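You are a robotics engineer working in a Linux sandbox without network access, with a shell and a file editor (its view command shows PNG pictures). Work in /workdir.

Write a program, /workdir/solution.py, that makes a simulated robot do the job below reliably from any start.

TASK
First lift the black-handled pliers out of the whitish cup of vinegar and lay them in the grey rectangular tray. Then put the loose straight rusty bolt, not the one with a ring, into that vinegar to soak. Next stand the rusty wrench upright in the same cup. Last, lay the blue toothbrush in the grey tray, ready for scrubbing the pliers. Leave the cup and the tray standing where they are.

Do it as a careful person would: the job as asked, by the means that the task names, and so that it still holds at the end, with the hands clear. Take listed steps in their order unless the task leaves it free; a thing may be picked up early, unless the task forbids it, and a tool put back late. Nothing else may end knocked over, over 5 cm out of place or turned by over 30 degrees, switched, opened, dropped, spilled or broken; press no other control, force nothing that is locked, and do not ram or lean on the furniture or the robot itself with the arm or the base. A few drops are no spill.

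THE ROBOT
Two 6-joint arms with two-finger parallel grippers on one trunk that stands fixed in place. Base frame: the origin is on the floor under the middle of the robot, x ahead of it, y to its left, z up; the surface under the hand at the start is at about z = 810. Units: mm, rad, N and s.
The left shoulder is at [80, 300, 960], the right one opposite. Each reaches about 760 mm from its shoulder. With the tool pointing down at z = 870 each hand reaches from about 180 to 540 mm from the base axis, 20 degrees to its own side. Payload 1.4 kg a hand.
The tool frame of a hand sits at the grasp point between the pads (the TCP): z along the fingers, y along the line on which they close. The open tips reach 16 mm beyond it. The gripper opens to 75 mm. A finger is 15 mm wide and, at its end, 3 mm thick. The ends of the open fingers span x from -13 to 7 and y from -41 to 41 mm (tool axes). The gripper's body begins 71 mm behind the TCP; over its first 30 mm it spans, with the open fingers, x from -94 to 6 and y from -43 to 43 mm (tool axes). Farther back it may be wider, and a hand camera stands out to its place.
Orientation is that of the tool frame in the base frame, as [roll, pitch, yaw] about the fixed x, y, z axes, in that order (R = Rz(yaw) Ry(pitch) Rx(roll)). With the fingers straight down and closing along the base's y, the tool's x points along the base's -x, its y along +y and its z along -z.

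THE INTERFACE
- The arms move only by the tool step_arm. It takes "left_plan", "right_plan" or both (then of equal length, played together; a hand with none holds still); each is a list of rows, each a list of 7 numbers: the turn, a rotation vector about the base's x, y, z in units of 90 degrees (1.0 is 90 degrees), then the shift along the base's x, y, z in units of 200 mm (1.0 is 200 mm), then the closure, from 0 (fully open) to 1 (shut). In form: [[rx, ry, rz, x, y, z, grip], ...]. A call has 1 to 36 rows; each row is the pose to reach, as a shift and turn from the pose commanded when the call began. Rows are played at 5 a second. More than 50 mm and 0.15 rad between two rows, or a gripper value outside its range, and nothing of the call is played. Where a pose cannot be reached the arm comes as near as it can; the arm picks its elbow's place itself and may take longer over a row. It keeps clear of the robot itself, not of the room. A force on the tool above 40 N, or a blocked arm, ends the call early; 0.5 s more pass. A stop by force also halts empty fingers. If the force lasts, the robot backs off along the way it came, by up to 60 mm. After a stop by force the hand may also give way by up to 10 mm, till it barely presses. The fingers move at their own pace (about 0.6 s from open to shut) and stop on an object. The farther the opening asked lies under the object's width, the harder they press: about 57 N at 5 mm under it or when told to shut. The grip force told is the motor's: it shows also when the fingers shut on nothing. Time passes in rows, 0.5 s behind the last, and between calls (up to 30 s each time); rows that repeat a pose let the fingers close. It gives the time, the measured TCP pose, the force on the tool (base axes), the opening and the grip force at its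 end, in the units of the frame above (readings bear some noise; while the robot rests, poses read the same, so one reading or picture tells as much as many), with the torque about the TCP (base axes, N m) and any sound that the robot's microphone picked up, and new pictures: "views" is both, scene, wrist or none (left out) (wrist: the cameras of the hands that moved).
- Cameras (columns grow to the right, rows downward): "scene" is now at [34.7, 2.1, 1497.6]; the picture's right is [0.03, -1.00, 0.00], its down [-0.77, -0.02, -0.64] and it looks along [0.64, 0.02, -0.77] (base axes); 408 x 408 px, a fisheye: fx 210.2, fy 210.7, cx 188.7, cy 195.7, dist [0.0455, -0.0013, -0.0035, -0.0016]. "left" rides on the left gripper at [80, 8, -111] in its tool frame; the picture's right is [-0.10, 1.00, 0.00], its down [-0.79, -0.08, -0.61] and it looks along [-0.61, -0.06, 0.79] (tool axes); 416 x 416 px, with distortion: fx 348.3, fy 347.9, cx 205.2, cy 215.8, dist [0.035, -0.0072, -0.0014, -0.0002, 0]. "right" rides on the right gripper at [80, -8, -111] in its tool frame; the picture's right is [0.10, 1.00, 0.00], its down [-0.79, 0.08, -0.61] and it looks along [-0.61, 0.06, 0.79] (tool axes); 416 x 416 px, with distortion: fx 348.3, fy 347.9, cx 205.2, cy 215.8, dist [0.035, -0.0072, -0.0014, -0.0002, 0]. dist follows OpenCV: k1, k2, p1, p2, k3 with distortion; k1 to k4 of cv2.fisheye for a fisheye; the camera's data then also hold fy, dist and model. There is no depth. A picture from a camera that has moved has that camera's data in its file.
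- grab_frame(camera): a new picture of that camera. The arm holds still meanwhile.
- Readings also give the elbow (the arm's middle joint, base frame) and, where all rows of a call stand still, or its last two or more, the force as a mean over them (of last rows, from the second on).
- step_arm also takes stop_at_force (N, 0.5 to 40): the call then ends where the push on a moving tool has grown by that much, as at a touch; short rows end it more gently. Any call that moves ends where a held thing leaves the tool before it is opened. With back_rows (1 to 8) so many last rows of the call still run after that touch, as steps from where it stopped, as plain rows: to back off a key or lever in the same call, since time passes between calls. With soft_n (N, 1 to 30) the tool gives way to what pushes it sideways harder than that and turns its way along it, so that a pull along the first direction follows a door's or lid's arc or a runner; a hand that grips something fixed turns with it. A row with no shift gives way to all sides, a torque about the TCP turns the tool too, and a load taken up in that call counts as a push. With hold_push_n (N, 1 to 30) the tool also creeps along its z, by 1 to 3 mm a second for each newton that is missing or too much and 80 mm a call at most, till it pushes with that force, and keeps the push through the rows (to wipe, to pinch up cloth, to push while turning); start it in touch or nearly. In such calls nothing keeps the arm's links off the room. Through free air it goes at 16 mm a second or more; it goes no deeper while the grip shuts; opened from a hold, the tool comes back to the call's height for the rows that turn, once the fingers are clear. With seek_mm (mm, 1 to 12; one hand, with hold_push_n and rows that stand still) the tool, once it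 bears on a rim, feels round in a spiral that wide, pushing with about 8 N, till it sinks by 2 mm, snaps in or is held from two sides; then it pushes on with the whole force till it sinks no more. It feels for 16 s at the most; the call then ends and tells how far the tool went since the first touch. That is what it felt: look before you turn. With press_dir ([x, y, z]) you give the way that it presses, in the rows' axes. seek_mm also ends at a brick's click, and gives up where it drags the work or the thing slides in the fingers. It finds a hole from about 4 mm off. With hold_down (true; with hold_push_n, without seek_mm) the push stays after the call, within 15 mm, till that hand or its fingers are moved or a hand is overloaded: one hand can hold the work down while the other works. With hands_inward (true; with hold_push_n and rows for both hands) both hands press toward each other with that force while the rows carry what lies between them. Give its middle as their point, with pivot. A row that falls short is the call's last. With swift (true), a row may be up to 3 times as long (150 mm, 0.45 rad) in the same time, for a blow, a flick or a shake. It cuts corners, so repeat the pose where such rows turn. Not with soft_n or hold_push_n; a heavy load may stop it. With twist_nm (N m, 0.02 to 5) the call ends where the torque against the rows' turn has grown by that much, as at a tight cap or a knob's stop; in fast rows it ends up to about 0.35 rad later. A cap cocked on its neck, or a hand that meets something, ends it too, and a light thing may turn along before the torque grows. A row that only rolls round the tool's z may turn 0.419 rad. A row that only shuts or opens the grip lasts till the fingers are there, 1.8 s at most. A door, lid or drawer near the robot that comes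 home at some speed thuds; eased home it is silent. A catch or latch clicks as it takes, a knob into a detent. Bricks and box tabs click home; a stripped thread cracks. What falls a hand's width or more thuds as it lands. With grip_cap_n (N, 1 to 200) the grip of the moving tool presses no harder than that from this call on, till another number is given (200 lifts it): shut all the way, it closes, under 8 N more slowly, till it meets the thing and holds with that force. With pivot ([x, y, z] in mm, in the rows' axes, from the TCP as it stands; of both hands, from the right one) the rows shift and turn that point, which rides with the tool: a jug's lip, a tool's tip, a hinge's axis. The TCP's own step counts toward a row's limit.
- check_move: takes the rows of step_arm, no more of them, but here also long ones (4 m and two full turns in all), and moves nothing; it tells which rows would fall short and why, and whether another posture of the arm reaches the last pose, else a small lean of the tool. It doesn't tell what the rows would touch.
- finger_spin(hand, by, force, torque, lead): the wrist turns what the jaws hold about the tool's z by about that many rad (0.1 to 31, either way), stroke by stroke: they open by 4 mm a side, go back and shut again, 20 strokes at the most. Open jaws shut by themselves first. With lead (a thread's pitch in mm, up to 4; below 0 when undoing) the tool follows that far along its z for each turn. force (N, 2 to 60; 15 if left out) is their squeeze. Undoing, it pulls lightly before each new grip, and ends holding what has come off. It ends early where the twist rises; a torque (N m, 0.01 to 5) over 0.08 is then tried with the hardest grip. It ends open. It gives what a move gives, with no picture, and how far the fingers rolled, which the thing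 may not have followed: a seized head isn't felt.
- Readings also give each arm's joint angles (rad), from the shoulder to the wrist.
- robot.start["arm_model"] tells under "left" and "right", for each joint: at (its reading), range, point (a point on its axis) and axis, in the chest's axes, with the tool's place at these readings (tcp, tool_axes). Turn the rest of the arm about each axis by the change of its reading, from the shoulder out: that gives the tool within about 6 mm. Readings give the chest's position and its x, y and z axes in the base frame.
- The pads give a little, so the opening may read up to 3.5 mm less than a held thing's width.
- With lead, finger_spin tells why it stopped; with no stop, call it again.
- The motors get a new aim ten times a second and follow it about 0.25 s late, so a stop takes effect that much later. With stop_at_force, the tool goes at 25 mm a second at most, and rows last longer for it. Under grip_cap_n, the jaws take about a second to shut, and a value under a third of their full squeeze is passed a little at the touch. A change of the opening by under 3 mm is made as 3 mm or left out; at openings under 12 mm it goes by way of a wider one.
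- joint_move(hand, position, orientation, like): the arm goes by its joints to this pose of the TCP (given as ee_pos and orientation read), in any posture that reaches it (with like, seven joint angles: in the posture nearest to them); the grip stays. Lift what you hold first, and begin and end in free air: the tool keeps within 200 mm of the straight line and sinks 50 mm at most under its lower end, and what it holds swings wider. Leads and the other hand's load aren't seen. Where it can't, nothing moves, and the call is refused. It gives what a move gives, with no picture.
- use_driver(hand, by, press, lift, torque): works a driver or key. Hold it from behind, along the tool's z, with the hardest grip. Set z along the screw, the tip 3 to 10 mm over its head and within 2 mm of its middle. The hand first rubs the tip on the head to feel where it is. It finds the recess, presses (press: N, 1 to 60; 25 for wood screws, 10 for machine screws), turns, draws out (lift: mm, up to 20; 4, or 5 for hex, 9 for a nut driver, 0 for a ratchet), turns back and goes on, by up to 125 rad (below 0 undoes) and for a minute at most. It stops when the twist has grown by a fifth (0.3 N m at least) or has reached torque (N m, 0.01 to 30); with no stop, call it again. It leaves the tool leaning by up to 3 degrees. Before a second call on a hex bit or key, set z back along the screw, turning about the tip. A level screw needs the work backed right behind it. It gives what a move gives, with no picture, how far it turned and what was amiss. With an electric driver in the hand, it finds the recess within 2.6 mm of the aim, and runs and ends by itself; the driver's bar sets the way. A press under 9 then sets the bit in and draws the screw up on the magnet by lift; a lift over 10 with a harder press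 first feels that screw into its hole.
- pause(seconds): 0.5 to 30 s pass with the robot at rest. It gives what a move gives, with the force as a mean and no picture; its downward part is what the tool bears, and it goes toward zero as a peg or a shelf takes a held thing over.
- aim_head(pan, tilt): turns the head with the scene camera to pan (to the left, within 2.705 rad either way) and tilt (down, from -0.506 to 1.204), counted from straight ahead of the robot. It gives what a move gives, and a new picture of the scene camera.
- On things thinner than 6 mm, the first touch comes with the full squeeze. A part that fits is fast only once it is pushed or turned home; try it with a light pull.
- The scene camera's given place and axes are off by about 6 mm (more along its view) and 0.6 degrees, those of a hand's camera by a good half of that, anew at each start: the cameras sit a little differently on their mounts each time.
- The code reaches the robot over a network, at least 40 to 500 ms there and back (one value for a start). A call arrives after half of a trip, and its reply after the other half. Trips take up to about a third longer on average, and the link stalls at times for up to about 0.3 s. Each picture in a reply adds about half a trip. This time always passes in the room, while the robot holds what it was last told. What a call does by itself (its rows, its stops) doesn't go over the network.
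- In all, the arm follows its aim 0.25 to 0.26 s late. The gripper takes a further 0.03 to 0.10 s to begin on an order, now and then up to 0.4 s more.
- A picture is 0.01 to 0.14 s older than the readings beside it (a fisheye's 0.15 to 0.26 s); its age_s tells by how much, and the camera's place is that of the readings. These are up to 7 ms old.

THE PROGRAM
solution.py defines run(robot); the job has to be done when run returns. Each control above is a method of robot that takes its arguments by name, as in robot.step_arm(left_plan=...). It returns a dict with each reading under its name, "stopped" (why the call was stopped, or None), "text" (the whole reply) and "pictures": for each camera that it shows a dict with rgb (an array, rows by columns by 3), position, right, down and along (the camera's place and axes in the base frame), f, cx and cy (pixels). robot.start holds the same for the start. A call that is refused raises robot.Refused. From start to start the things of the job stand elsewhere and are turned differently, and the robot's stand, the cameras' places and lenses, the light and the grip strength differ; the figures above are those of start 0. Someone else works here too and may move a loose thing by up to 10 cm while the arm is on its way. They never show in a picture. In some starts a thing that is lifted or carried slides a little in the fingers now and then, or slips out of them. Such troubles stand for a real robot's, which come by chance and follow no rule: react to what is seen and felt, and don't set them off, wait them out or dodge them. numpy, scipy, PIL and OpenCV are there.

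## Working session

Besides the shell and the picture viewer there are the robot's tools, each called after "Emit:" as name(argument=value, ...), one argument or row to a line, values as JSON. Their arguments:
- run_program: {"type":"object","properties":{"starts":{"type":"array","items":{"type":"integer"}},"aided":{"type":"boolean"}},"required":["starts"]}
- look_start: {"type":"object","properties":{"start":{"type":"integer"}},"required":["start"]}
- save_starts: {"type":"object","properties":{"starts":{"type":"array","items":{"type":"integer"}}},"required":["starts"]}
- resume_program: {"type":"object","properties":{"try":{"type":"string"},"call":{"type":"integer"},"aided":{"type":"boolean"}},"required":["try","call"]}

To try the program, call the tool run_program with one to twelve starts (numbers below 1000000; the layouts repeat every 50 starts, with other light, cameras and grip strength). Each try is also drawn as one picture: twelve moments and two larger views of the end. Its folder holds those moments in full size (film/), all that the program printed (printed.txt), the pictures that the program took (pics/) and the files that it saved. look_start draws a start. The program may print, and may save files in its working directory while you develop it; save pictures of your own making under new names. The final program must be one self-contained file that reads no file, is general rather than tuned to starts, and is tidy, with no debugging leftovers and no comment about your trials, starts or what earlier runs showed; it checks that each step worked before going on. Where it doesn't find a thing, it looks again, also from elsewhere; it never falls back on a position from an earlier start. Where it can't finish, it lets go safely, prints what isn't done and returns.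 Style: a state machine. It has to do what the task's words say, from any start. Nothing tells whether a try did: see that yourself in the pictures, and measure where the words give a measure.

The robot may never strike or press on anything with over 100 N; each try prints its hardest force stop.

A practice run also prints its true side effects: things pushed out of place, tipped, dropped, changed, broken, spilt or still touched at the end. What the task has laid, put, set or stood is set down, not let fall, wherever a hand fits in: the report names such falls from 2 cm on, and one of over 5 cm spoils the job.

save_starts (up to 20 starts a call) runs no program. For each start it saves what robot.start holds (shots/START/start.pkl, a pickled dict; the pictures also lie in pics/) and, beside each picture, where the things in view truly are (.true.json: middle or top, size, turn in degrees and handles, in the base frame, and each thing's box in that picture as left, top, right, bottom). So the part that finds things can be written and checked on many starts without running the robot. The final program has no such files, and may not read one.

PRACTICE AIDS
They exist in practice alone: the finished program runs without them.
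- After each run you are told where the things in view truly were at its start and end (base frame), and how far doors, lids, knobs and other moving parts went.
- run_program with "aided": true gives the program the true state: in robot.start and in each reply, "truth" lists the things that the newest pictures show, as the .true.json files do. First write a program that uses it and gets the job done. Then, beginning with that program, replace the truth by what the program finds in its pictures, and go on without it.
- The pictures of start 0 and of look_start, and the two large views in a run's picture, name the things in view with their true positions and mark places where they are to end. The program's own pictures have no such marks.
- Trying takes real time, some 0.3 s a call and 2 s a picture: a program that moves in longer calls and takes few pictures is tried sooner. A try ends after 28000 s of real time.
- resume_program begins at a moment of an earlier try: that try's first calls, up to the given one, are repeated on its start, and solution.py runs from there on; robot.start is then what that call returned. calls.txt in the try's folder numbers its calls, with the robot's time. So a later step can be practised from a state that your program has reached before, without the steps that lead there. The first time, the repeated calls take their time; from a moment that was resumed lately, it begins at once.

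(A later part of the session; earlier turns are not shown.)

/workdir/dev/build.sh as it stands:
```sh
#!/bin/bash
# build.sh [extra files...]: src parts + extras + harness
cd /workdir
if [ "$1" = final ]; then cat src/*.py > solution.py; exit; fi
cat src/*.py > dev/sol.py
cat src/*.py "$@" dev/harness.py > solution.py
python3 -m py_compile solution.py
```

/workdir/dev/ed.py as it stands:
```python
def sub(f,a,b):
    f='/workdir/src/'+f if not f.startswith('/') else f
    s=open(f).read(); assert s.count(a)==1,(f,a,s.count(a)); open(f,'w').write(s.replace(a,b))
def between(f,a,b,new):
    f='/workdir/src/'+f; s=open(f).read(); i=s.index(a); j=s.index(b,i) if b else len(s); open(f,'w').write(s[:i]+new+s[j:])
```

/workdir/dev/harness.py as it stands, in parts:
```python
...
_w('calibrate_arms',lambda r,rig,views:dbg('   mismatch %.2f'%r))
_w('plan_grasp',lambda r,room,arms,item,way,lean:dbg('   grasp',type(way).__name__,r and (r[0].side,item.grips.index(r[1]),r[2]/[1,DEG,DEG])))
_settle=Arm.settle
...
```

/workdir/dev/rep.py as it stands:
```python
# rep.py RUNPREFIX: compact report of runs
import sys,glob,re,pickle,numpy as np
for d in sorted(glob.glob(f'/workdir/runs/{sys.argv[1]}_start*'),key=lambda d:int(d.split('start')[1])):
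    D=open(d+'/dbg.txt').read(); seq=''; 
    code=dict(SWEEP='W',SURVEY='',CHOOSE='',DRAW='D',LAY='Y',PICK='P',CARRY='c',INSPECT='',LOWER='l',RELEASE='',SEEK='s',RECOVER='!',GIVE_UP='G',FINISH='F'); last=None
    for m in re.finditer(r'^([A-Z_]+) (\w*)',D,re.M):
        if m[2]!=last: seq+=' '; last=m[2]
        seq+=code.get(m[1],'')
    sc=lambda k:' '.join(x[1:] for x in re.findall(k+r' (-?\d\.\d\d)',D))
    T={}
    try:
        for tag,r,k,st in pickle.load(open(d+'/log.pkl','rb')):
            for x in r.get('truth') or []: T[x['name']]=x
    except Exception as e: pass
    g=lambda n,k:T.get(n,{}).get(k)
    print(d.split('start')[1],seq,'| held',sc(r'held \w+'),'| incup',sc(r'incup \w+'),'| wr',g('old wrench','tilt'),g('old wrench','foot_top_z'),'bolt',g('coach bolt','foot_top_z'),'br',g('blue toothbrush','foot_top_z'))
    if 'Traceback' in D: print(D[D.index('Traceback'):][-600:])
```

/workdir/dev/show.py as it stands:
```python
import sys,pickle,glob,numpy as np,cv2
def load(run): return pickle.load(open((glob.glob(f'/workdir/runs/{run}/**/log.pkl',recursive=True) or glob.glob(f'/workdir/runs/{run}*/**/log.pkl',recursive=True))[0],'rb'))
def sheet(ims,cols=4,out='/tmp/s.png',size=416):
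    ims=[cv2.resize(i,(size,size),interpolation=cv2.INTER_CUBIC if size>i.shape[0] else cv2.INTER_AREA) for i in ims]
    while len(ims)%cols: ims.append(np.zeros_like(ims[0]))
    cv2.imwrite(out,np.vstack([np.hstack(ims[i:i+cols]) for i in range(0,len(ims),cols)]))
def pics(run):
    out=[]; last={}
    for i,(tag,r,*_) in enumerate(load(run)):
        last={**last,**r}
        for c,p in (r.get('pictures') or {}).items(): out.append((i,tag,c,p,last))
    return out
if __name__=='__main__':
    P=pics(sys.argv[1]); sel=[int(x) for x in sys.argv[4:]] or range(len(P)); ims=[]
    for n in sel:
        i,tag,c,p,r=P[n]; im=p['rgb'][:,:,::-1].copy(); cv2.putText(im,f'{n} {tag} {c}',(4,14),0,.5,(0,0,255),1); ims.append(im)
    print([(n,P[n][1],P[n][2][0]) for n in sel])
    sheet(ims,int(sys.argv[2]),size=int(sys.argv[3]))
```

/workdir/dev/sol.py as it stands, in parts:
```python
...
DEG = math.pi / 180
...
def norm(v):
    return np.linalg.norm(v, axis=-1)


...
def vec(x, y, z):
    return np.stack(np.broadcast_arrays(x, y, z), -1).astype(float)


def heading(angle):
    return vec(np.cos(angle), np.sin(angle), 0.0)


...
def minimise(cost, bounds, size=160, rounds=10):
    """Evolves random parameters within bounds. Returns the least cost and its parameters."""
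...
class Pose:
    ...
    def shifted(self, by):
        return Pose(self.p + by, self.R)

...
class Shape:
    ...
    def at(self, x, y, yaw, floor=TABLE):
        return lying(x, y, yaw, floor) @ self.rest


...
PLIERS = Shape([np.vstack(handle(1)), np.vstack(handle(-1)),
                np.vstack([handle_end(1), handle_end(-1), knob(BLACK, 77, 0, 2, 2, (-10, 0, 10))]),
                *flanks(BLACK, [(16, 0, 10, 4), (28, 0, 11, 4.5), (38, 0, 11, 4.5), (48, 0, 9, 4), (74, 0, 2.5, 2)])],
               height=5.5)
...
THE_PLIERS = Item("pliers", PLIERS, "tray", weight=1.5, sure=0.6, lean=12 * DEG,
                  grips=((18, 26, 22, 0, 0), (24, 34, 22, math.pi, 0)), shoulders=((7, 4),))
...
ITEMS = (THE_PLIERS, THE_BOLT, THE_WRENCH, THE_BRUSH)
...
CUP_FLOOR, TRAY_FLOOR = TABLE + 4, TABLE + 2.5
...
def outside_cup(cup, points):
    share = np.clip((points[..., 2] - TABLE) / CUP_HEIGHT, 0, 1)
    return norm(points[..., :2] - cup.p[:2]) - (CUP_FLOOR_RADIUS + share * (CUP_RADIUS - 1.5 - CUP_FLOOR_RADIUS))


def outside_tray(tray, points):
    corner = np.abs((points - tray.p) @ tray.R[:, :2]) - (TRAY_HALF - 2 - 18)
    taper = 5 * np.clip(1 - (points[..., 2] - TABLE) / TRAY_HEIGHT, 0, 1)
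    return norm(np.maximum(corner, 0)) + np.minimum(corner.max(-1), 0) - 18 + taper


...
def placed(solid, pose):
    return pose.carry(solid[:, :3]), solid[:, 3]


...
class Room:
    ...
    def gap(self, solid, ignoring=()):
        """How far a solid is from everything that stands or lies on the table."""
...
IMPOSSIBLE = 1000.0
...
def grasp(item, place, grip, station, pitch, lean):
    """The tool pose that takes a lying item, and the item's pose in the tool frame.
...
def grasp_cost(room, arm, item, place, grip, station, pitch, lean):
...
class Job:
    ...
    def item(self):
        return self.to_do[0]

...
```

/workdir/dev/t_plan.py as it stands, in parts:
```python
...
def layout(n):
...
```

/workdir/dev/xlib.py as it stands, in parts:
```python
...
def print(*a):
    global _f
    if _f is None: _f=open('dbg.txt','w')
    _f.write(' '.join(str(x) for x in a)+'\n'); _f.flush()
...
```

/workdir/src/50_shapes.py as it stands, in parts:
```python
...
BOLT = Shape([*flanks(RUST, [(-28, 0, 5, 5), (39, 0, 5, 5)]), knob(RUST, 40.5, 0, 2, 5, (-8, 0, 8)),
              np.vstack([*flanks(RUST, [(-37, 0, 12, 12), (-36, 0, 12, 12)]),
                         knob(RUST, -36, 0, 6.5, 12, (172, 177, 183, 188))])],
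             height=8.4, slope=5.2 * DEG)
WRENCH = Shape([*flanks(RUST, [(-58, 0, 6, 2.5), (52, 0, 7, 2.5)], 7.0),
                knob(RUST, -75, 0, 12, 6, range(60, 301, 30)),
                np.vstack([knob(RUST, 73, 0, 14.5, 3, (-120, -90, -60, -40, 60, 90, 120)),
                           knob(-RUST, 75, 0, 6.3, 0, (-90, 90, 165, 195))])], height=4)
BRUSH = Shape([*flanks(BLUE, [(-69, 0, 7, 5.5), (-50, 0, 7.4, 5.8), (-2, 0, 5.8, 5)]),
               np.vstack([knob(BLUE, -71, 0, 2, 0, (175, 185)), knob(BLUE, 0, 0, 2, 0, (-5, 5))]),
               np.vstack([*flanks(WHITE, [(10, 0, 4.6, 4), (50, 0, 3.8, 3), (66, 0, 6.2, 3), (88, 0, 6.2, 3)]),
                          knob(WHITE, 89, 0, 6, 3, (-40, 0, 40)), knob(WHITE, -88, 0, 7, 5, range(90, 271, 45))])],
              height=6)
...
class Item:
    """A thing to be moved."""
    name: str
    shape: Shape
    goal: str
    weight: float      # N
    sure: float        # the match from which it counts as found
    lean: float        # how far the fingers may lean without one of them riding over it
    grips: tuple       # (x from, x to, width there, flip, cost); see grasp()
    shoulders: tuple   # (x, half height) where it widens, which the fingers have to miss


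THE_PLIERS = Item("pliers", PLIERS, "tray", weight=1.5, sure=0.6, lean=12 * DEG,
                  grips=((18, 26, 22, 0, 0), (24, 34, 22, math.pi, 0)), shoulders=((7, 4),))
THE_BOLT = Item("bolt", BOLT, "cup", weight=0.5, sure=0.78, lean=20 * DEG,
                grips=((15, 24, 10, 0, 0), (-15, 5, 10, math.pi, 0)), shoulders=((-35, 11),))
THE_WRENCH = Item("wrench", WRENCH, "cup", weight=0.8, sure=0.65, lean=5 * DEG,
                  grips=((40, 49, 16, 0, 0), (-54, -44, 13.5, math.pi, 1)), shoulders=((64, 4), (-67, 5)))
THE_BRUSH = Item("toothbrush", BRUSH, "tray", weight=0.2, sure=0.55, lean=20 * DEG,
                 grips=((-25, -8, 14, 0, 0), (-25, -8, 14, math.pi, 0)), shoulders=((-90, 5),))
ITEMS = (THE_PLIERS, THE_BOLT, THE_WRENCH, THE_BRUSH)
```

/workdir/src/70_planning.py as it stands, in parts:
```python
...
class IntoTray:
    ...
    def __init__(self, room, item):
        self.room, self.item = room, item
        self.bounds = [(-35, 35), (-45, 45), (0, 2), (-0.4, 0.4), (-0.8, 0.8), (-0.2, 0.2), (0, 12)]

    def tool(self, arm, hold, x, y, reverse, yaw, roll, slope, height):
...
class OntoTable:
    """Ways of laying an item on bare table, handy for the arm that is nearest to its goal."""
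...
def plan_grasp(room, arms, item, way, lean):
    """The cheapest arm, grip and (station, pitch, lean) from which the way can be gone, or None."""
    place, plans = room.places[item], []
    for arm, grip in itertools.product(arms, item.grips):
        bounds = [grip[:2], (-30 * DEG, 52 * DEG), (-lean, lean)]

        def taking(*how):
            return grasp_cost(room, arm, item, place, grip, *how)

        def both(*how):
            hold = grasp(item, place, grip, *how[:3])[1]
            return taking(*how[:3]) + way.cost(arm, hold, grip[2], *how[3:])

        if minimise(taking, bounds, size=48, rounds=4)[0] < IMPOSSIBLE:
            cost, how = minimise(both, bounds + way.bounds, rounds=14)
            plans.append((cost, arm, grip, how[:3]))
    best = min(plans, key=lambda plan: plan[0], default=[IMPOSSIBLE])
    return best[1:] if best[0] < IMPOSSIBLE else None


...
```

Emit:
run_program(
  starts=[28,29,30,31,32,33],
  aided=true,
)

```text
start 28: the program ran to its end; ended at 878 s after 249 calls; force stops 0; side effects: none; picture: runs/021_start28/film.png
truly, at the start (base frame, mm): long-nose pliers middle [701.0, 54.0, 889.0], turned -155.0 degrees; soaking tray middle [702.0, -273.0, 832.0], turned 68.0 degrees; coach bolt middle [488.0, -239.0, 822.0], turned -86.0 degrees; fish print cup middle [690.0, 60.0, 877.0], turned -90.0 degrees; old wrench middle [563.0, 152.0, 814.0], turned -70.0 degrees; soak cup top [690.0, 60.0, 814.0], turned -90.0 degrees; blue toothbrush middle [546.0, -243.0, 818.0], turned -96.0 degrees; eye bolt middle [730.0, 350.0, 814.0], turned -60.0 degrees; pliers handle middle [692.0, 78.0, 893.0], turned to -0.0 degrees (shut 0.0, open 42.0)
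truly, at the end (base frame, mm): long-nose pliers middle [723.0, -306.0, 819.0], turned -114.0 degrees; soaking tray middle [702.0, -273.0, 832.0], turned 68.0 degrees; fish print cup middle [690.0, 60.0, 877.0], turned -90.0 degrees; old wrench middle [612.0, 84.0, 814.0], turned -70.0 degrees; soak cup top [690.0, 60.0, 814.0], turned -90.0 degrees; blue toothbrush middle [546.0, -243.0, 818.0], turned -96.0 degrees; green toothbrush middle [640.0, -600.0, 818.0], turned -70.0 degrees
truly, parts that move: pliers handle turns from 0 (shut) to 42 (open) degrees: -0 at the start, -0 to -0 on the way, -0 at the end
Done: the pliers into the tray.
Done: the bolt into the cup.
Trouble in PICK: the fingers closed to 0 mm on the wrench.
Trouble in PICK: no hand can take the wrench.
Trouble in PICK: no hand can take the wrench.
Trouble in PICK: no hand can take the wrench.
Trouble in PICK: no hand can take the wrench.
Trouble in PICK: no hand can take the wrench.
Trouble in PICK: no hand can take the wrench.
Trouble in PICK: no hand can take the wrench.
Trouble in PICK: no hand can take the wrench.
Trouble in PICK: no hand can take the wrench.
Trouble in PICK: no hand can take the wrench.
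Not done: the wrench into the cup.
Not done: the toothbrush into the tray.

start 29: the program ran to its end; ended at 483 s after 158 calls; force stops 0; side effects: none; picture: runs/021_start29/film.png
truly, at the start (base frame, mm): long-nose pliers middle [540.0, 54.0, 889.0], turned -155.0 degrees; soaking tray middle [556.0, -207.0, 832.0], turned 84.0 degrees; coach bolt middle [327.0, -167.0, 822.0], turned 26.0 degrees; fish print cup middle [529.0, 60.0, 877.0], turned -90.0 degrees; old wrench middle [386.0, 93.0, 814.0], turned -126.0 degrees; soak cup top [529.0, 60.0, 814.0], turned -90.0 degrees; blue toothbrush middle [410.0, -364.0, 818.0], turned -74.0 degrees; eye bolt middle [569.0, 350.0, 814.0], turned -60.0 degrees; pliers handle middle [531.0, 78.0, 893.0], turned to -0.0 degrees (shut 0.0, open 42.0); hinge middle [582.0, 476.0, 813.0], turned -15.0 degrees; dry leaf scrap middle [727.0, 175.0, 811.0], turned -90.0 degrees; rinse cup middle [759.0, -250.0, 877.0], turned -60.0 degrees; plain cup middle [749.0, 400.0, 877.0], turned -90.0 degrees
truly, at the end (base frame, mm): long-nose pliers middle [583.0, -221.0, 819.0], turned -89.0 degrees; soaking tray middle [554.0, -207.0, 832.0], turned 83.0 degrees; fish print cup middle [529.0, 61.0, 877.0], turned -89.0 degrees; old wrench middle [499.0, 79.0, 899.0], turned -40.0 degrees; blue toothbrush middle [530.0, -205.0, 822.0], turned 92.0 degrees; green toothbrush middle [590.0, -600.0, 818.0], turned -70.0 degrees; hinge middle [582.0, 476.0, 813.0], turned -15.0 degrees; eye bolt middle [569.0, 350.0, 814.0], turned -60.0 degrees
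truly, parts that move: pliers handle turns from 0 (shut) to 42 (open) degrees: -0 at the start, -0 to -0 on the way, -0 at the end; dial turns from 0 (shut) to 355 (open) degrees: 0 at the start, 0 to 0 on the way, 0 at the end
Done: the pliers into the tray.
Done: the bolt into the cup.
Done: the wrench into the cup.
Done: the toothbrush into the tray.

start 30: the program ran to its end; ended at 498 s after 167 calls; force stops 0; side effects: none; picture: runs/021_start30/film.png
truly, at the start (base frame, mm): long-nose pliers middle [670.0, 104.0, 889.0], turned -155.0 degrees; soaking tray middle [539.0, -76.0, 832.0], turned 86.0 degrees; coach bolt middle [400.0, 7.0, 822.0], turned -162.0 degrees; fish print cup middle [659.0, 110.0, 877.0], turned -90.0 degrees; old wrench middle [374.0, 160.0, 814.0], turned -5.0 degrees; blue toothbrush middle [507.0, -315.0, 818.0], turned -30.0 degrees; green toothbrush middle [590.0, -550.0, 818.0], turned -70.0 degrees
truly, at the end (base frame, mm): long-nose pliers middle [566.0, -97.0, 819.0], turned -89.0 degrees; soaking tray middle [535.0, -76.0, 832.0], turned 85.0 degrees; fish print cup middle [659.0, 108.0, 877.0], turned -90.0 degrees; old wrench middle [666.0, 98.0, 892.0], turned -35.0 degrees; soak cup top [659.0, 108.0, 814.0], turned -90.0 degrees; blue toothbrush middle [512.0, -77.0, 822.0], turned 95.0 degrees; green toothbrush middle [590.0, -550.0, 818.0], turned -70.0 degrees
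truly, parts that move: pliers handle turns from 0 (shut) to 42 (open) degrees: -0 at the start, -0 to -0 on the way, -0 at the end
Done: the pliers into the tray.
Done: the bolt into the cup.
Done: the wrench into the cup.
Done: the toothbrush into the tray.

start 31: the program ran to its end; ended at 491 s after 164 calls; force stops 0; side effects: none; picture: runs/021_start31/film.png
truly, at the start (base frame, mm): long-nose pliers middle [545.0, 154.0, 889.0], turned -155.0 degrees; soaking tray middle [563.0, -9.0, 832.0], turned 176.0 degrees; coach bolt middle [385.0, 48.0, 822.0], turned 95.0 degrees; fish print cup middle [534.0, 160.0, 877.0], turned -90.0 degrees; old wrench middle [325.0, 325.0, 814.0], turned 67.0 degrees; blue toothbrush middle [472.0, -328.0, 818.0], turned 78.0 degrees; pliers handle middle [536.0, 178.0, 893.0], turned to -0.0 degrees (shut 0.0, open 42.0); green toothbrush middle [590.0, -500.0, 818.0], turned -70.0 degrees; rinse cup middle [764.0, -150.0, 877.0], turned -60.0 degrees; plain cup middle [754.0, 500.0, 877.0], turned -90.0 degrees
truly, at the end (base frame, mm): long-nose pliers middle [548.0, -8.0, 819.0], turned 173.0 degrees; soaking tray middle [564.0, -10.0, 832.0], turned 176.0 degrees; fish print cup middle [534.0, 160.0, 877.0], turned -90.0 degrees; old wrench middle [563.0, 142.0, 899.0], turned 162.0 degrees; blue toothbrush middle [549.0, -40.0, 822.0], turned -10.0 degrees; hinge middle [587.0, 576.0, 813.0], turned -15.0 degrees; green toothbrush middle [590.0, -500.0, 818.0], turned -70.0 degrees
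truly, parts that move: pliers handle turns from 0 (shut) to 42 (open) degrees: -0 at the start, -0 to -0 on the way, 0 at the end
Done: the pliers into the tray.
Done: the bolt into the cup.
Done: the wrench into the cup.
Done: the toothbrush into the tray.

start 32: the program ran to its end; ended at 444 s after 158 calls; force stops 0; side effects: none; picture: runs/021_start32/film.png
truly, at the start (base frame, mm): long-nose pliers middle [591.0, 160.0, 889.0], turned -155.0 degrees; soaking tray middle [545.0, -15.0, 832.0], turned -158.0 degrees; coach bolt middle [332.0, -30.0, 822.0], turned -148.0 degrees; fish print cup middle [580.0, 166.0, 877.0], turned -90.0 degrees; old wrench middle [474.0, 294.0, 814.0], turned 157.0 degrees; blue toothbrush middle [389.0, -209.0, 818.0], turned -168.0 degrees; pliers handle middle [582.0, 184.0, 893.0], turned to -0.0 degrees (shut 0.0, open 42.0); green toothbrush middle [590.0, -550.0, 818.0], turned -70.0 degrees; rinse cup middle [810.0, -144.0, 877.0], turned -60.0 degrees
truly, at the end (base frame, mm): long-nose pliers middle [527.0, -18.0, 819.0], turned -149.0 degrees; soaking tray middle [545.0, -12.0, 832.0], turned -157.0 degrees; fish print cup middle [581.0, 166.0, 877.0], turned -90.0 degrees; old wrench middle [594.0, 134.0, 899.0], turned 120.0 degrees; blue toothbrush middle [551.0, -43.0, 822.0], turned -164.0 degrees; green toothbrush middle [590.0, -550.0, 818.0], turned -70.0 degrees; eye bolt middle [620.0, 456.0, 814.0], turned -60.0 degrees; hinge middle [633.0, 582.0, 813.0], turned -15.0 degrees
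truly, parts that move: pliers handle turns from 0 (shut) to 42 (open) degrees: -0 at the start, -0 to -0 on the way, -0 at the end
Done: the pliers into the tray.
Done: the bolt into the cup.
Done: the wrench into the cup.
Done: the toothbrush into the tray.

start 33: the program ran to its end; ended at 465 s after 161 calls; force stops 0; side effects: none; picture: runs/021_start33/film.png
truly, at the start (base frame, mm): soaking tray middle [642.0, -77.0, 832.0], turned 173.0 degrees; coach bolt middle [448.0, 23.0, 822.0], turned 164.0 degrees; fish print cup middle [665.0, 110.0, 877.0], turned -90.0 degrees; old wrench middle [457.0, 194.0, 814.0], turned 65.0 degrees; blue toothbrush middle [512.0, -330.0, 818.0], turned -54.0 degrees; green toothbrush middle [590.0, -550.0, 818.0], turned -70.0 degrees
truly, at the end (base frame, mm): long-nose pliers middle [625.0, -41.0, 819.0], turned -3.0 degrees; soaking tray middle [642.0, -73.0, 832.0], turned 172.0 degrees; fish print cup middle [665.0, 110.0, 877.0], turned -90.0 degrees; old wrench middle [691.0, 89.0, 899.0], turned 141.0 degrees; blue toothbrush middle [634.0, -90.0, 822.0], turned 11.0 degrees; green toothbrush middle [590.0, -550.0, 818.0], turned -70.0 degrees
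truly, parts that move: pliers handle turns from 0 (shut) to 42 (open) degrees: -0 at the start, -0 to -0 on the way, -0 at the end
Done: the pliers into the tray.
Done: the bolt into the cup.
Done: the wrench into the cup.
Done: the toothbrush into the tray.
```

View /workdir/runs/021_start28/film.png

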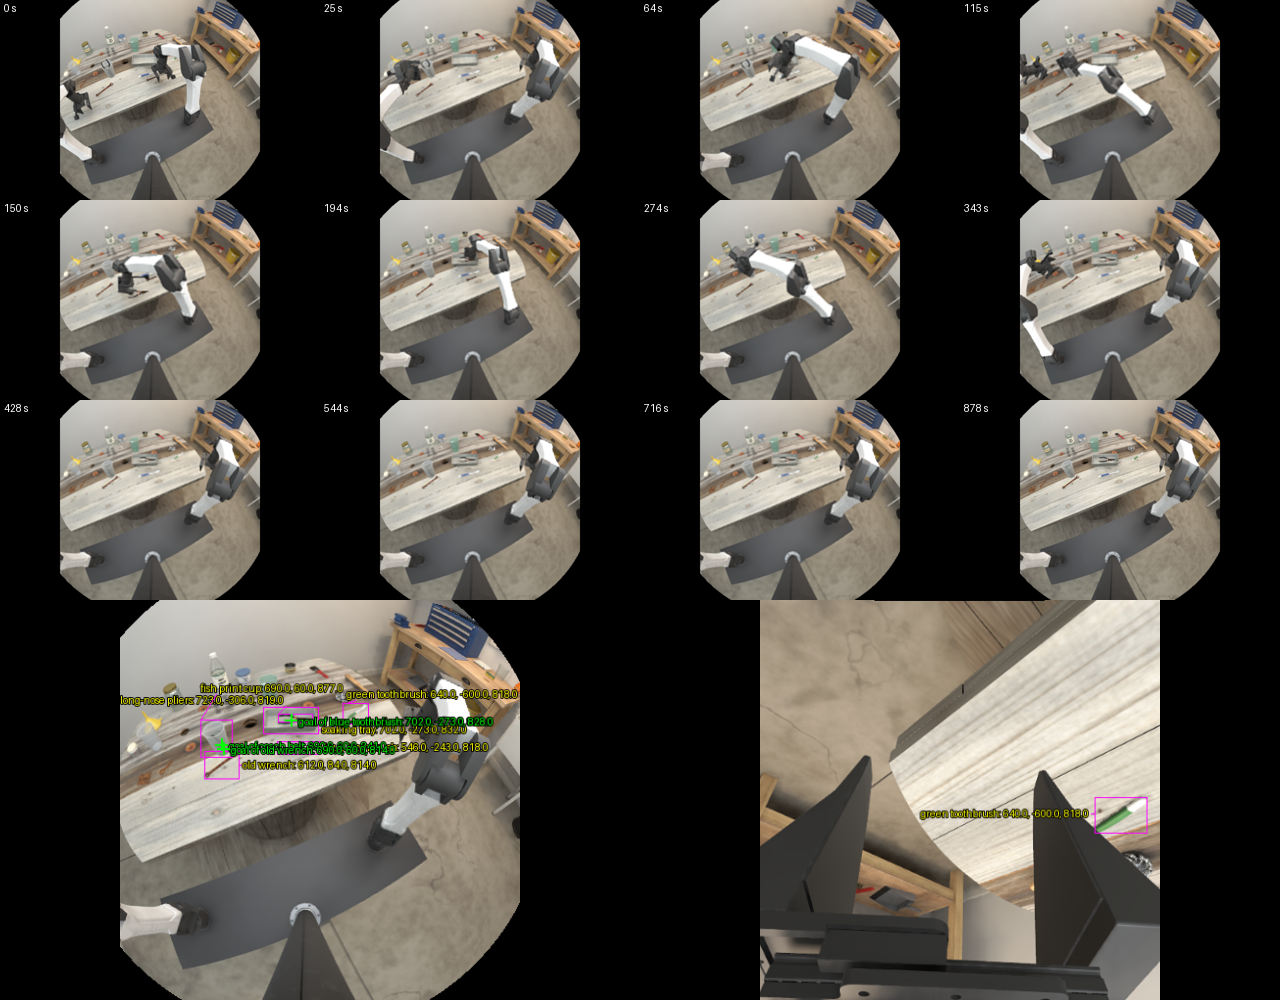

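```bash
cd /workdir/dev && OMP_NUM_THREADS=1 python3 rep.py 021 | cut -c1-300; grep -n "PICK wrench" -A5 ../runs/021_start28/dbg.txt | head -40 | cut -c1-200; cat t_plan.py
```

```text
28  WDYsPcls Pcls P!sP!sP!sP!sP!sP!sP!sP!sP!sP!sPGF | held .74 .82 | incup .66 .23 .20 .16 .18 .24 .17 .19 .27 .20 .18 .26 .21 .21 .27 .19 .18 .24 .17 .18 .24 .17 .17 .24 .18 .21 .27 .19 | wr 1 [808.0, 819.0] bolt [808.0, 898.0] br [810.0, 827.0]
29  WDYsPcls Pcls Pccls Pcls F | held .70 .86 .72 .80 .70 | incup .62 .77 | wr 98 [812.0, 986.0] bolt [808.0, 897.0] br [814.0, 831.0]
30  WDYsPcls PsPccls Pcls Pcls F | held .71 .87 .87 .69 .71 | incup .57 .75 | wr 62 [813.0, 971.0] bolt [810.0, 898.0] br [813.0, 832.0]
31  WDYsPcls Pccls Pccls Pcls F | held .85 .83 .83 .70 .73 .57 | incup .64 .76 | wr 81 [812.0, 986.0] bolt [807.0, 896.0] br [814.0, 831.0]
32  WDYsPcls Pccls Pccls Pcls F | held .87 .84 .85 .73 .76 .64 | incup .62 .69 | wr 82 [813.0, 986.0] bolt [810.0, 896.0] br [814.0, 831.0]
33  WDYsPcls Pcls Pcls Pcls F | held .79 .87 .69 .64 | incup .71 .75 | wr 81 [812.0, 986.0] bolt [809.0, 894.0] br [814.0, 831.0]
65:PICK wrench call 104 pic 26 t=274
66-   grasp IntoCup ('left', 1, array([-52.2,  -5.9,  -0.4]))
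67-   #23 again WRENCH 0.83 [561.8 148.5 814. ] yaw -71 moved [ 1.5 -0.   0. ] -0.3
68-   settle [0.3 1.2 0.1] -> [0.3 1.2 0.1] 0
69-   closed to 0.0
70-   TROUBLE the fingers closed to 0 mm on the wrench
--
75:PICK wrench call 117 pic 28 t=306
76-   grasp IntoCup None
77-   grasp OntoTable None
78-   grasp IntoCup None
79-   grasp OntoTable None
80-   TROUBLE no hand can take the wrench
--
88:PICK wrench call 132 pic 33 t=366
89-   grasp IntoCup None
90-   grasp OntoTable None
91-   grasp IntoCup None
92-   grasp OntoTable None
93-   TROUBLE no hand can take the wrench
--
101:PICK wrench call 147 pic 38 t=432
102-   grasp IntoCup None
103-   grasp OntoTable None
104-   grasp IntoCup None
105-   grasp OntoTable None
106-   TROUBLE no hand can take the wrench
--
114:PICK wrench call 162 pic 43 t=497
115-   grasp IntoCup None
116-   grasp OntoTable None
117-   grasp IntoCup None
118-   grasp OntoTable None
119-   TROUBLE no hand can take the wrench
--
127:PICK wrench call 177 pic 48 t=562
128-   grasp IntoCup None
129-   grasp OntoTable None
130-   grasp IntoCup None
131-   grasp OntoTable None
from off import *
import json
def standing_pliers(cup, azimuth, out, aside, up, lean, skew):
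    R = about(2, azimuth) @ about(1, math.pi / 2 + lean) @ about(2, skew)
    return Pose(cup.p + apply(about(2, azimuth), vec(out, aside, up)) + 80 * R[..., 0], R)
def layout(n):
    T={}
    for c in ('scene','left','right'):
        d=json.load(open(f'/workdir/shots/{n}/pics/000_{c}.true.json')); L=d if isinstance(d,list) else d['things']
        for x in L: T[x['name']]=x
    rig=Rig(Fake(pickle.load(open(f'/workdir/shots/{n}/start.pkl','rb'))))
    room=Room(); room.cup=tpose(T['fish print cup']); room.tray=tpose(T['soaking tray'])
    room.clutter=blur((room.chart.points[...,0]<300).astype(np.float32),4)
    room.other_cups=[tpose(T[k]) for k in ('rinse cup','plain cup') if k in T]
    for it,k in ((THE_BOLT,'coach bolt'),(THE_WRENCH,'old wrench'),(THE_BRUSH,'blue toothbrush')):
        if k in T: t=T[k]; room.places[it]=it.shape.at(*t['centre'][:2],t['yaw']*DEG)
    room.places[THE_PLIERS]=standing_pliers(room.cup,24*DEG,36,0,152,21*DEG,0)
    return rig,room
if __name__=='__main__':
  for n in range(int(sys.argv[1]),35,2):
    rig,room=layout(n); arms=list(rig.arms.values()); t0=time.time(); out=[]
    try:
        arm,how=plan_handle_grasp(room,arms); tool=handle_grasp(room.places[THE_PLIERS],*how); out.append('H %s %d sw%d t%d'%(arm.side[0],how[0],how[1]/DEG,how[2]/DEG))
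        arm.hold=tool.inverse()@room.places[THE_PLIERS]; arc=plan_laying_arc(room,arm); th=arc[-1]@arm.hold
        room.places[THE_PLIERS]=PLIERS.at(*th.p[:2],th.yaw); out.append('lay %d,%d,%d'%(*th.p[:2],th.yaw/DEG))
    except Trouble as e: out.append(str(e))
    for it in ITEMS:
        if it not in room.places: continue
        way=(IntoTray if it.goal=='tray' else IntoCup)(room,it); p=plan_grasp(room,arms,it,way,it.lean)
        if not p:
            p=plan_grasp(room,arms,it,OntoTable(room,it),it.lean); out.append(it.name[:3]+(' VIA' if p else ' NONE')); del room.places[it]; continue
        arm,grip,how=p; tool,arm.hold=grasp(it,room.places[it],grip,*how); arm.held=it; rig.reply=dict(rig.reply); rig.reply[arm.side+'_opening']=grip[2]
        try:
            t=plan_release(arm,way)
            if not t: raise Trouble
            th=t@arm.hold
            out.append('%s %s%d p%d l%d z%d'%(it.name[:3],arm.side[0],it.grips.index(grip),how[1]/DEG,how[2]/DEG,lowest(placed(it.shape.solid,th))-TABLE))
            if it is THE_WRENCH:
                up=th.R[:,0]*np.sign(th.R[2,0]); foot=th.p-88*up-room.cup.p; c,r=placed(WRENCH.solid,th); lo=c[:,2]<TABLE+44
                gb=99
                if THE_BOLT in room.places: o,q=placed(BOLT.solid,room.places[THE_BOLT]); gb=sol.between((c[lo]*[1,1,0],r[lo]),(o*[1,1,0],q))
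                out.append('foot %.0f lean %.0f rim %.0f bolt %.0f'%(norm(foot[:2]),np.arccos(up[2])/DEG,(-outside_cup(room.cup,c)-r)[abs(c[:,2]-944)<8].min(),gb))
        except Trouble as e: out.append(it.name[:3]+' NOREL')
        arm.held=None
        if it is THE_PLIERS: room.places[it]=th
        elif it is THE_BOLT: room.places[it]=Pose(room.cup.p+10*heading(th.yaw)+41*EZ,about(2,th.yaw)@about(1,-63*DEG))
        else: del room.places[it]
    print(n,' | '.join(out),'%ds'%(time.time()-t0),flush=True)
```

```bash
cd /workdir/dev && cat off.py | head -40; cat > t_moves.py <<'EOF'
# list moves made by the other person in aided runs
import pickle,glob,numpy as np,sys
for f in sorted(glob.glob('/workdir/runs/0*/log.pkl')):
    if int(f.split('/')[-2][:3])<14: continue
    try: L=pickle.load(open(f,'rb'))
    except Exception as e: continue
    last={}; out=[]
    for i,e in enumerate(L):
        for x in e[1].get('truth') or []:
            if 'centre' not in x: continue
            n=x['name']; c=np.array(x['centre'])
            if n in last:
                d=c-last[n][0]
                if np.linalg.norm(d[:2])>25 and abs(d[2])<2.5 and abs(x['yaw']-last[n][1])<25 and c[2]<880 : out.append((n,i,e[0],np.round(d[:2]).tolist(),round(x['yaw']-last[n][1])))
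            last[n]=(c,x['yaw'])
    if out: print(f.split('/')[-2],out)
EOF
OMP_NUM_THREADS=1 python3 t_moves.py | cut -c1-220
```

```text
# offline helpers: rebuild rig + views from a log
import sys,os,time,pickle,glob; sys.path.insert(0,'/workdir/dev')
import sol; from sol import *
from show import load,sheet
np.set_printoptions(precision=1,suppress=True,linewidth=170)
class Fake:
    Refused=RuntimeError
    def __init__(s,start): s.start=start
    def grab_frame(s,camera): return s.next
def setstate(rig,st):
    for side in (SIDES if st else ()):
        a=st[side]; A=rig.arms[side]; A.trail=a['trail']; A.offset=a['offset']; A.mount=Pose(*a['mount']); A.base=Pose(*a.get('base',(np.zeros(3),np.eye(3)))); A.command=a['command']
def replay(run,upto=None):
    L=load(run); fk=Fake(L[0][1]); rig=Rig(fk); views=[]; truth={}
    for n,(tag,r,k,st) in enumerate(L[:upto]):
        setstate(rig,st)
        for x in r.get('truth') or []: truth[x['name']]=x
        if 'left_ee_pos' in r: rig.reply=r
        elif r.get('pictures') and k['camera']!='scene':
            fk.next=r; v=rig.arms[k['camera']].look(); v.tag=tag; v.truth=dict(truth); v.n=n; v.opening={s:rig.arms[s].opening for s in SIDES}; v.tools={s:rig.arms[s].pose for s in SIDES}; views.append(v)
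    for v in views: v.pose=rig.arms[v.name].camera_pose(v.motors,v.trail)
    return rig,views,truth
def u8(v): return np.clip(v.rgb[:,:,::-1],0,255).astype(np.uint8).copy()

RUNS=['011_start%d'%i for i in (1,3,4,5,9,13,17,20,23,27,31,33)]
def calibrated(run):
    rig,V,T=replay(run); f=f'/tmp/fit_{run}.pkl'
    if not os.path.exists(f):
        m=calibrate_arms(rig,[v for v in V if v.tag=='sweep']); print(run,'mis %.2f'%m,[(a.offset/DEG).round(1) for a in rig.arms.values()])
        pickle.dump({s:(a.offset,a.mount.p,a.mount.R,a.base.p,a.base.R) for s,a in rig.arms.items()},open(f,'wb'))
    for s,(o,p,R,bp,bR) in pickle.load(open(f,'rb')).items(): rig.arms[s].offset=o; rig.arms[s].mount=Pose(p,R); rig.arms[s].base=Pose(bp,bR)
    for v in V:
        v.pose=rig.arms[v.name].camera_pose(v.motors,v.trail)
        mask_hand(v,v.pose@rig.arms[v.name].mount.inverse(),v.opening[v.name])
    return rig,V,T
def tpose(t,z=TABLE): return lying(t['centre'][0],t['centre'][1],t['yaw']*DEG,z)
def crop(v,centre,mm=90,size=200,marks=()):
    c=v.project(np.asarray(centre,float)); s=size/2/(mm*v.focal[0]/norm(v.pose.p-centre))
    M=np.array([[s,0,size/2-s*c[0]],[0,s,size/2-s*c[1]]]); im=cv2.warpAffine(u8(v),M,(size,size),flags=cv2.INTER_CUBIC)
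    for k,P in enumerate(marks):Traceback (most recent call last):
  File "/workdir/dev/t_moves.py", line 15, in <module>
    last[n]=(c,x['yaw'])
               ~^^^^^^^
KeyError: 'yaw'
```

```bash
cd /workdir/dev && sed -i "s/if 'centre' not in x: continue/if 'centre' not in x or 'yaw' not in x: continue/" t_moves.py && OMP_NUM_THREADS=1 python3 t_moves.py | cut -c1-260
```

```text
014_start13 [('coach bolt', 101, 'pick', [10.0, -52.0], -13)]
014_start5 [('blue toothbrush', 24, 'sweep', [53.0, -73.0], 2)]
014_start9 [('coach bolt', 106, 'pick', [45.0, 12.0], 1)]
015_start8 [('old wrench', 122, 'carry', [13.0, 45.0], 24)]
015_start9 [('blue toothbrush', 139, 'pick', [-79.0, 60.0], 8)]
016_start3 [('blue toothbrush', 153, 'pick', [24.0, -97.0], -3)]
017_start14 [('old wrench', 115, 'pick', [20.0, 47.0], -2)]
017_start16 [('soaking tray', 109, 'lower', [-29.0, -25.0], -8), ('blue toothbrush', 111, 'lower', [-27.0, -2.0], -22), ('soaking tray', 115, 'carry', [-9.0, -64.0], -21)]
019_start1 [('old wrench', 150, 'pick', [-52.0, 33.0], -5)]
019_start19 [('old wrench', 128, 'pick', [23.0, -60.0], 23)]
020_start24 [('coach bolt', 61, 'pick', [64.0, -56.0], 0)]
021_start28 [('old wrench', 108, 'pick', [49.0, -68.0], 0)]
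021_start30 [('coach bolt', 84, 'pick', [-41.0, -30.0], 0), ('coach bolt', 85, 'pick', [-29.0, -22.0], -1)]
```

```bash
cd /workdir/dev && cat > t_moved.py <<'EOF'
from t_plan import *
rng=np.random.default_rng(int(sys.argv[1]))
cases=[]
for n in range(int(sys.argv[1]),35,2):
    rig,room=layout(n); arms=list(rig.arms.values())
    room.places[THE_PLIERS]=PLIERS.at(*room.tray.p[:2],room.tray.yaw,TRAY_FLOOR)
    for it in ITEMS[1:]:
        if it not in room.places: continue
        home=room.places[it]; k=0
        while k<12:
            p=home.shifted(rng.uniform(45,100)*heading(rng.uniform(0,7)))
            solid=placed(it.shape.solid,p)
            if room.gap(solid,[it])<6 or outside_tray(room.tray,p.p)<0 or outside_cup(room.cup,p.p)<0 or solid[0][:,0].min()<265: continue
            k+=1; room.places[it]=p
            best=9e9
            for arm,grip in itertools.product(arms,it.grips):
                best=min(best,minimise(lambda *h:grasp_cost(room,arm,it,p,grip,*h),[grip[:2],(-30*DEG,52*DEG),(-it.lean,it.lean)],size=48,rounds=4)[0])
                if best<IMPOSSIBLE: break
            cases.append((n,it.name,p.p.copy(),float(p.yaw),best<IMPOSSIBLE,float(room.gap(solid,[it]))))
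        del room.places[it]
pickle.dump(cases,open(f'/tmp/moved{sys.argv[1]}.pkl','wb'))
for name in ('bolt','wrench','toothbrush'):
    c=[x for x in cases if x[1]==name]; print(name,len(c),'no grip',sum(not x[4] for x in c))
EOF
./build.sh; (OMP_NUM_THREADS=1 python3 t_moved.py 0 & OMP_NUM_THREADS=1 python3 t_moved.py 1; wait)
```

```text
bolt 216 no grip 0
wrench 216 no grip 5
toothbrush 216 no grip 2
bolt 204 no grip 1
wrench 204 no grip 6
toothbrush 204 no grip 0
```

```bash
cd /workdir/dev && cat ed.py && python3 - <<'EOF'
from ed import *
sub('50_shapes.py','''    grips: tuple       # (x from, x to, width there, flip, cost); see grasp()
''','''    grips: tuple       # (x from, x to, width there, flip, cost) that suit its goal; see grasp()
    shank: tuple       # (x from, x to, width) where it can be taken just to shift it
''')
between('50_shapes.py','THE_PLIERS = Item(','ITEMS = ','''THE_PLIERS = Item("pliers", PLIERS, "tray", weight=1.5, sure=0.6, lean=12 * DEG,
                  grips=((18, 26, 22, 0, 0), (24, 34, 22, math.pi, 0)),
                  shank=(18, 34, 22), shoulders=((7, 4),))
THE_BOLT = Item("bolt", BOLT, "cup", weight=0.5, sure=0.78, lean=20 * DEG,
                grips=((15, 24, 10, 0, 0), (-15, 5, 10, math.pi, 0)),
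                shank=(-18, 28, 10), shoulders=((-35, 11),))
THE_WRENCH = Item("wrench", WRENCH, "cup", weight=0.8, sure=0.65, lean=5 * DEG,
                  grips=((40, 49, 16, 0, 0), (-54, -44, 13.5, math.pi, 1)),
                  shank=(-54, 49, 14.5), shoulders=((64, 4), (-67, 5)))
THE_BRUSH = Item("toothbrush", BRUSH, "tray", weight=0.2, sure=0.55, lean=20 * DEG,
                 grips=((-25, -8, 14, 0, 0), (-25, -8, 14, math.pi, 0)),
                 shank=(-75, 30, 13), shoulders=((-90, 5),))
''')
EOF
sed -n '/^THE_PLIERS/,/^$/p' ../src/50_shapes.py
```

```text
def sub(f,a,b):
    f='/workdir/src/'+f if not f.startswith('/') else f
    s=open(f).read(); assert s.count(a)==1,(f,a,s.count(a)); open(f,'w').write(s.replace(a,b))
def between(f,a,b,new):
    f='/workdir/src/'+f; s=open(f).read(); i=s.index(a); j=s.index(b,i) if b else len(s); open(f,'w').write(s[:i]+new+s[j:])
THE_PLIERS = Item("pliers", PLIERS, "tray", weight=1.5, sure=0.6, lean=12 * DEG,
                  grips=((18, 26, 22, 0, 0), (24, 34, 22, math.pi, 0)),
                  shank=(18, 34, 22), shoulders=((7, 4),))
THE_BOLT = Item("bolt", BOLT, "cup", weight=0.5, sure=0.78, lean=20 * DEG,
                grips=((15, 24, 10, 0, 0), (-15, 5, 10, math.pi, 0)),
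                shank=(-18, 28, 10), shoulders=((-35, 11),))
THE_WRENCH = Item("wrench", WRENCH, "cup", weight=0.8, sure=0.65, lean=5 * DEG,
                  grips=((40, 49, 16, 0, 0), (-54, -44, 13.5, math.pi, 1)),
                  shank=(-54, 49, 14.5), shoulders=((64, 4), (-67, 5)))
THE_BRUSH = Item("toothbrush", BRUSH, "tray", weight=0.2, sure=0.55, lean=20 * DEG,
                 grips=((-25, -8, 14, 0, 0), (-25, -8, 14, math.pi, 0)),
                 shank=(-75, 30, 13), shoulders=((-90, 5),))
ITEMS = (THE_PLIERS, THE_BOLT, THE_WRENCH, THE_BRUSH)
```

```bash
cd /workdir/dev && python3 - <<'EOF'
from ed import *
sub('50_shapes.py','shank=(-75, 30, 13)','shank=(-70, 0, 14)')
sub('70_planning.py','''        self.room, self.item = room, item
        self.bounds = [(-35, 35)''','''        self.room, self.item, self.grips = room, item, item.grips
        self.bounds = [(-35, 35)''')
sub('70_planning.py','''        self.room, self.item = room, item
        self.stands''','''        self.room, self.item, self.grips = room, item, item.grips
        self.stands''')
sub('70_planning.py','''        self.room, self.item = room, item
        goal =''','''        self.room, self.item = room, item
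        self.grips = [(*item.shank, flip, 0) for flip in (0, math.pi)]
        goal =''')
sub('70_planning.py','itertools.product(arms, item.grips)','itertools.product(arms, way.grips)')
sub('/workdir/dev/harness.py','item.grips.index(r[1])','way.grips.index(r[1])')
EOF
./build.sh; cat > t_moved2.py <<'EOF'
from t_plan import *
C=[c for i in (0,1) for c in pickle.load(open(f'/tmp/moved{i}.pkl','rb')) if not c[4]]+[(28,'wrench',vec(612,84,814),-70*DEG,False,0)]
for n,name,p,yaw,_,gap in C:
    rig,room=layout(n); arms=list(rig.arms.values())
    room.places[THE_PLIERS]=PLIERS.at(*room.tray.p[:2],room.tray.yaw,TRAY_FLOOR)
    it=[i for i in ITEMS if i.name==name][0]
    for o in ITEMS[1:ITEMS.index(it)]: room.places.pop(o,None)
    room.places[it]=it.shape.at(*p[:2],yaw); out=[]
    for lean in (it.lean,15*DEG,25*DEG,45*DEG):
        way=OntoTable(room,it); r=plan_grasp(room,arms,it,way,lean)
        if r: out=(lean/DEG,r[0].side,way.grips.index(r[1]),r[2]/[1,DEG,DEG]); break
    print(n,name,p[:2],'yaw %.0f gap %.0f'%(yaw/DEG,gap),'cup',room.cup.p[:2],out,flush=True)
EOF
OMP_NUM_THREADS=1 python3 t_moved2.py
```

```text
0 toothbrush [ 732.5 -366.8] yaw 46 gap 86 cup [667.  60.] (20.0, 'right', 0, array([-70. ,  33.2, -20. ]))
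0 toothbrush [ 724.9 -387.6] yaw 46 gap 95 cup [667.  60.] (20.0, 'right', 1, array([-66.7, -25.7, -14.7]))
26 wrench [624.6 227.4] yaw -91 gap 51 cup [580.  65.] (14.999999999999998, 'left', 1, array([-13. ,  -1.3,  13.2]))
26 wrench [609.9 253.7] yaw -91 gap 71 cup [580.  65.] (14.999999999999998, 'left', 1, array([13.4, -1.1, 10.3]))
26 wrench [620.6 225.2] yaw -91 gap 47 cup [580.  65.] (14.999999999999998, 'left', 1, array([-11.3,  -1.1,  12.7]))
26 wrench [605.1 244.8] yaw -91 gap 62 cup [580.  65.] (14.999999999999998, 'left', 1, array([ 4.1, -0.8,  9.4]))
28 wrench [610.9 100.6] yaw -70 gap 12 cup [690.  60.] (5.0, 'left', 0, array([-51.3,  30.7,   0.4]))
7 wrench [485.  129.7] yaw 129 gap 20 cup [580. 118.] (5.0, 'left', 1, array([49. , 16.3, -0. ]))
7 wrench [521.1 108.9] yaw 129 gap 10 cup [580. 118.] (5.0, 'left', 1, array([48.1, 38.5, -0. ]))
7 wrench [481.8 132.9] yaw 129 gap 20 cup [580. 118.] (5.0, 'left', 1, array([49. , 13.8,  0. ]))
7 wrench [498.  132.7] yaw 129 gap 9 cup [580. 118.] (5.0, 'left', 1, array([49. , 21.9, -0. ]))
9 bolt [685.  -24.5] yaw 27 gap 19 cup [630. 207.] (20.0, 'right', 0, array([ -4.6,  48. , -14.3]))
21 wrench [490.8  86.3] yaw -52 gap 13 cup [580.  72.] (5.0, 'left', 0, array([-54. ,  16.8,   0. ]))
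27 wrench [377.1 116.1] yaw 114 gap 8 cup [461.  60.] (5.0, 'left', 1, array([49. , 10.2, -0. ]))
28 wrench [612.  84.] yaw -70 gap 0 cup [690.  60.] (5.0, 'left', 0, array([-50.9,  32.4,   0.2]))
```

```bash
cd /workdir/runs && for d in 01[2-9]_* 02*; do [ -f $d/dbg.txt ] && awk -v d=$d '/^[A-Z_]+ /{st=$1" "$2} /TROUBLE/{print d, st, $0}' $d/dbg.txt | cut -c1-130 | uniq | head -3; done | head -50
```

```text
012_start0 PICK bolt    TROUBLE the fingers closed to 22 mm on the bolt
014_start13 PICK bolt    TROUBLE the right arm stopped in row 7 (right hand): the held thing left the tool; the commanded pose is 
014_start9 PICK bolt    TROUBLE no hand can take the bolt
015_start3 PICK wrench    TROUBLE the fingers closed to 0 mm on the wrench
016_start10 INSPECT pliers    TROUBLE the tray cannot be seen
016_start3 PICK toothbrush    TROUBLE the fingers closed to 0 mm on the toothbrush
016_start4 PICK bolt    TROUBLE the left arm stopped in row 1 (left hand): the arm was blocked; the commanded pose is now the meas
016_start7 PICK wrench    TROUBLE the left arm stopped in row 7 (left hand): the held thing left the tool; the commanded pose is n
016_start7 CARRY wrench    TROUBLE the left arm stopped in row 3 (left hand): the held thing left the tool; the commanded pose is 
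016_start7 PICK wrench    TROUBLE the left arm stopped in row 7 (left hand): the held thing left the tool; the commanded pose is n
017_start1 INSPECT pliers    TROUBLE the tray cannot be seen
017_start14 PICK wrench    TROUBLE the fingers closed to 0 mm on the wrench
017_start16 LOWER pliers    TROUBLE the pliers does not go down
017_start16 CARRY pliers    TROUBLE a move was refused: row 8 steps farther than a row can; nothing moved
017_start16 GIVE_UP pliers    TROUBLE a move was refused: row 8 steps farther than a row can; nothing moved
019_start1 PICK wrench    TROUBLE the fingers closed to 0 mm on the wrench
019_start19 PICK wrench    TROUBLE the left arm stopped in row 6 (left hand): the held thing left the tool; the commanded pose is 
019_start19 PICK wrench    TROUBLE the fingers closed to 0 mm on the wrench
020_start25 CARRY toothbrush    TROUBLE the right arm stopped in row 15 (right hand): the held thing left the tool; the commanded 
020_start26 PICK bolt    TROUBLE the fingers closed to 0 mm on the bolt
020_start27 PICK bolt    TROUBLE the left arm fell short
020_start27 PICK wrench    TROUBLE the left arm stopped in row 7 (left hand): the held thing left the tool; the commanded pose is 
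021_start28 PICK wrench    TROUBLE the fingers closed to 0 mm on the wrench
021_start28 PICK wrench    TROUBLE no hand can take the wrench
```

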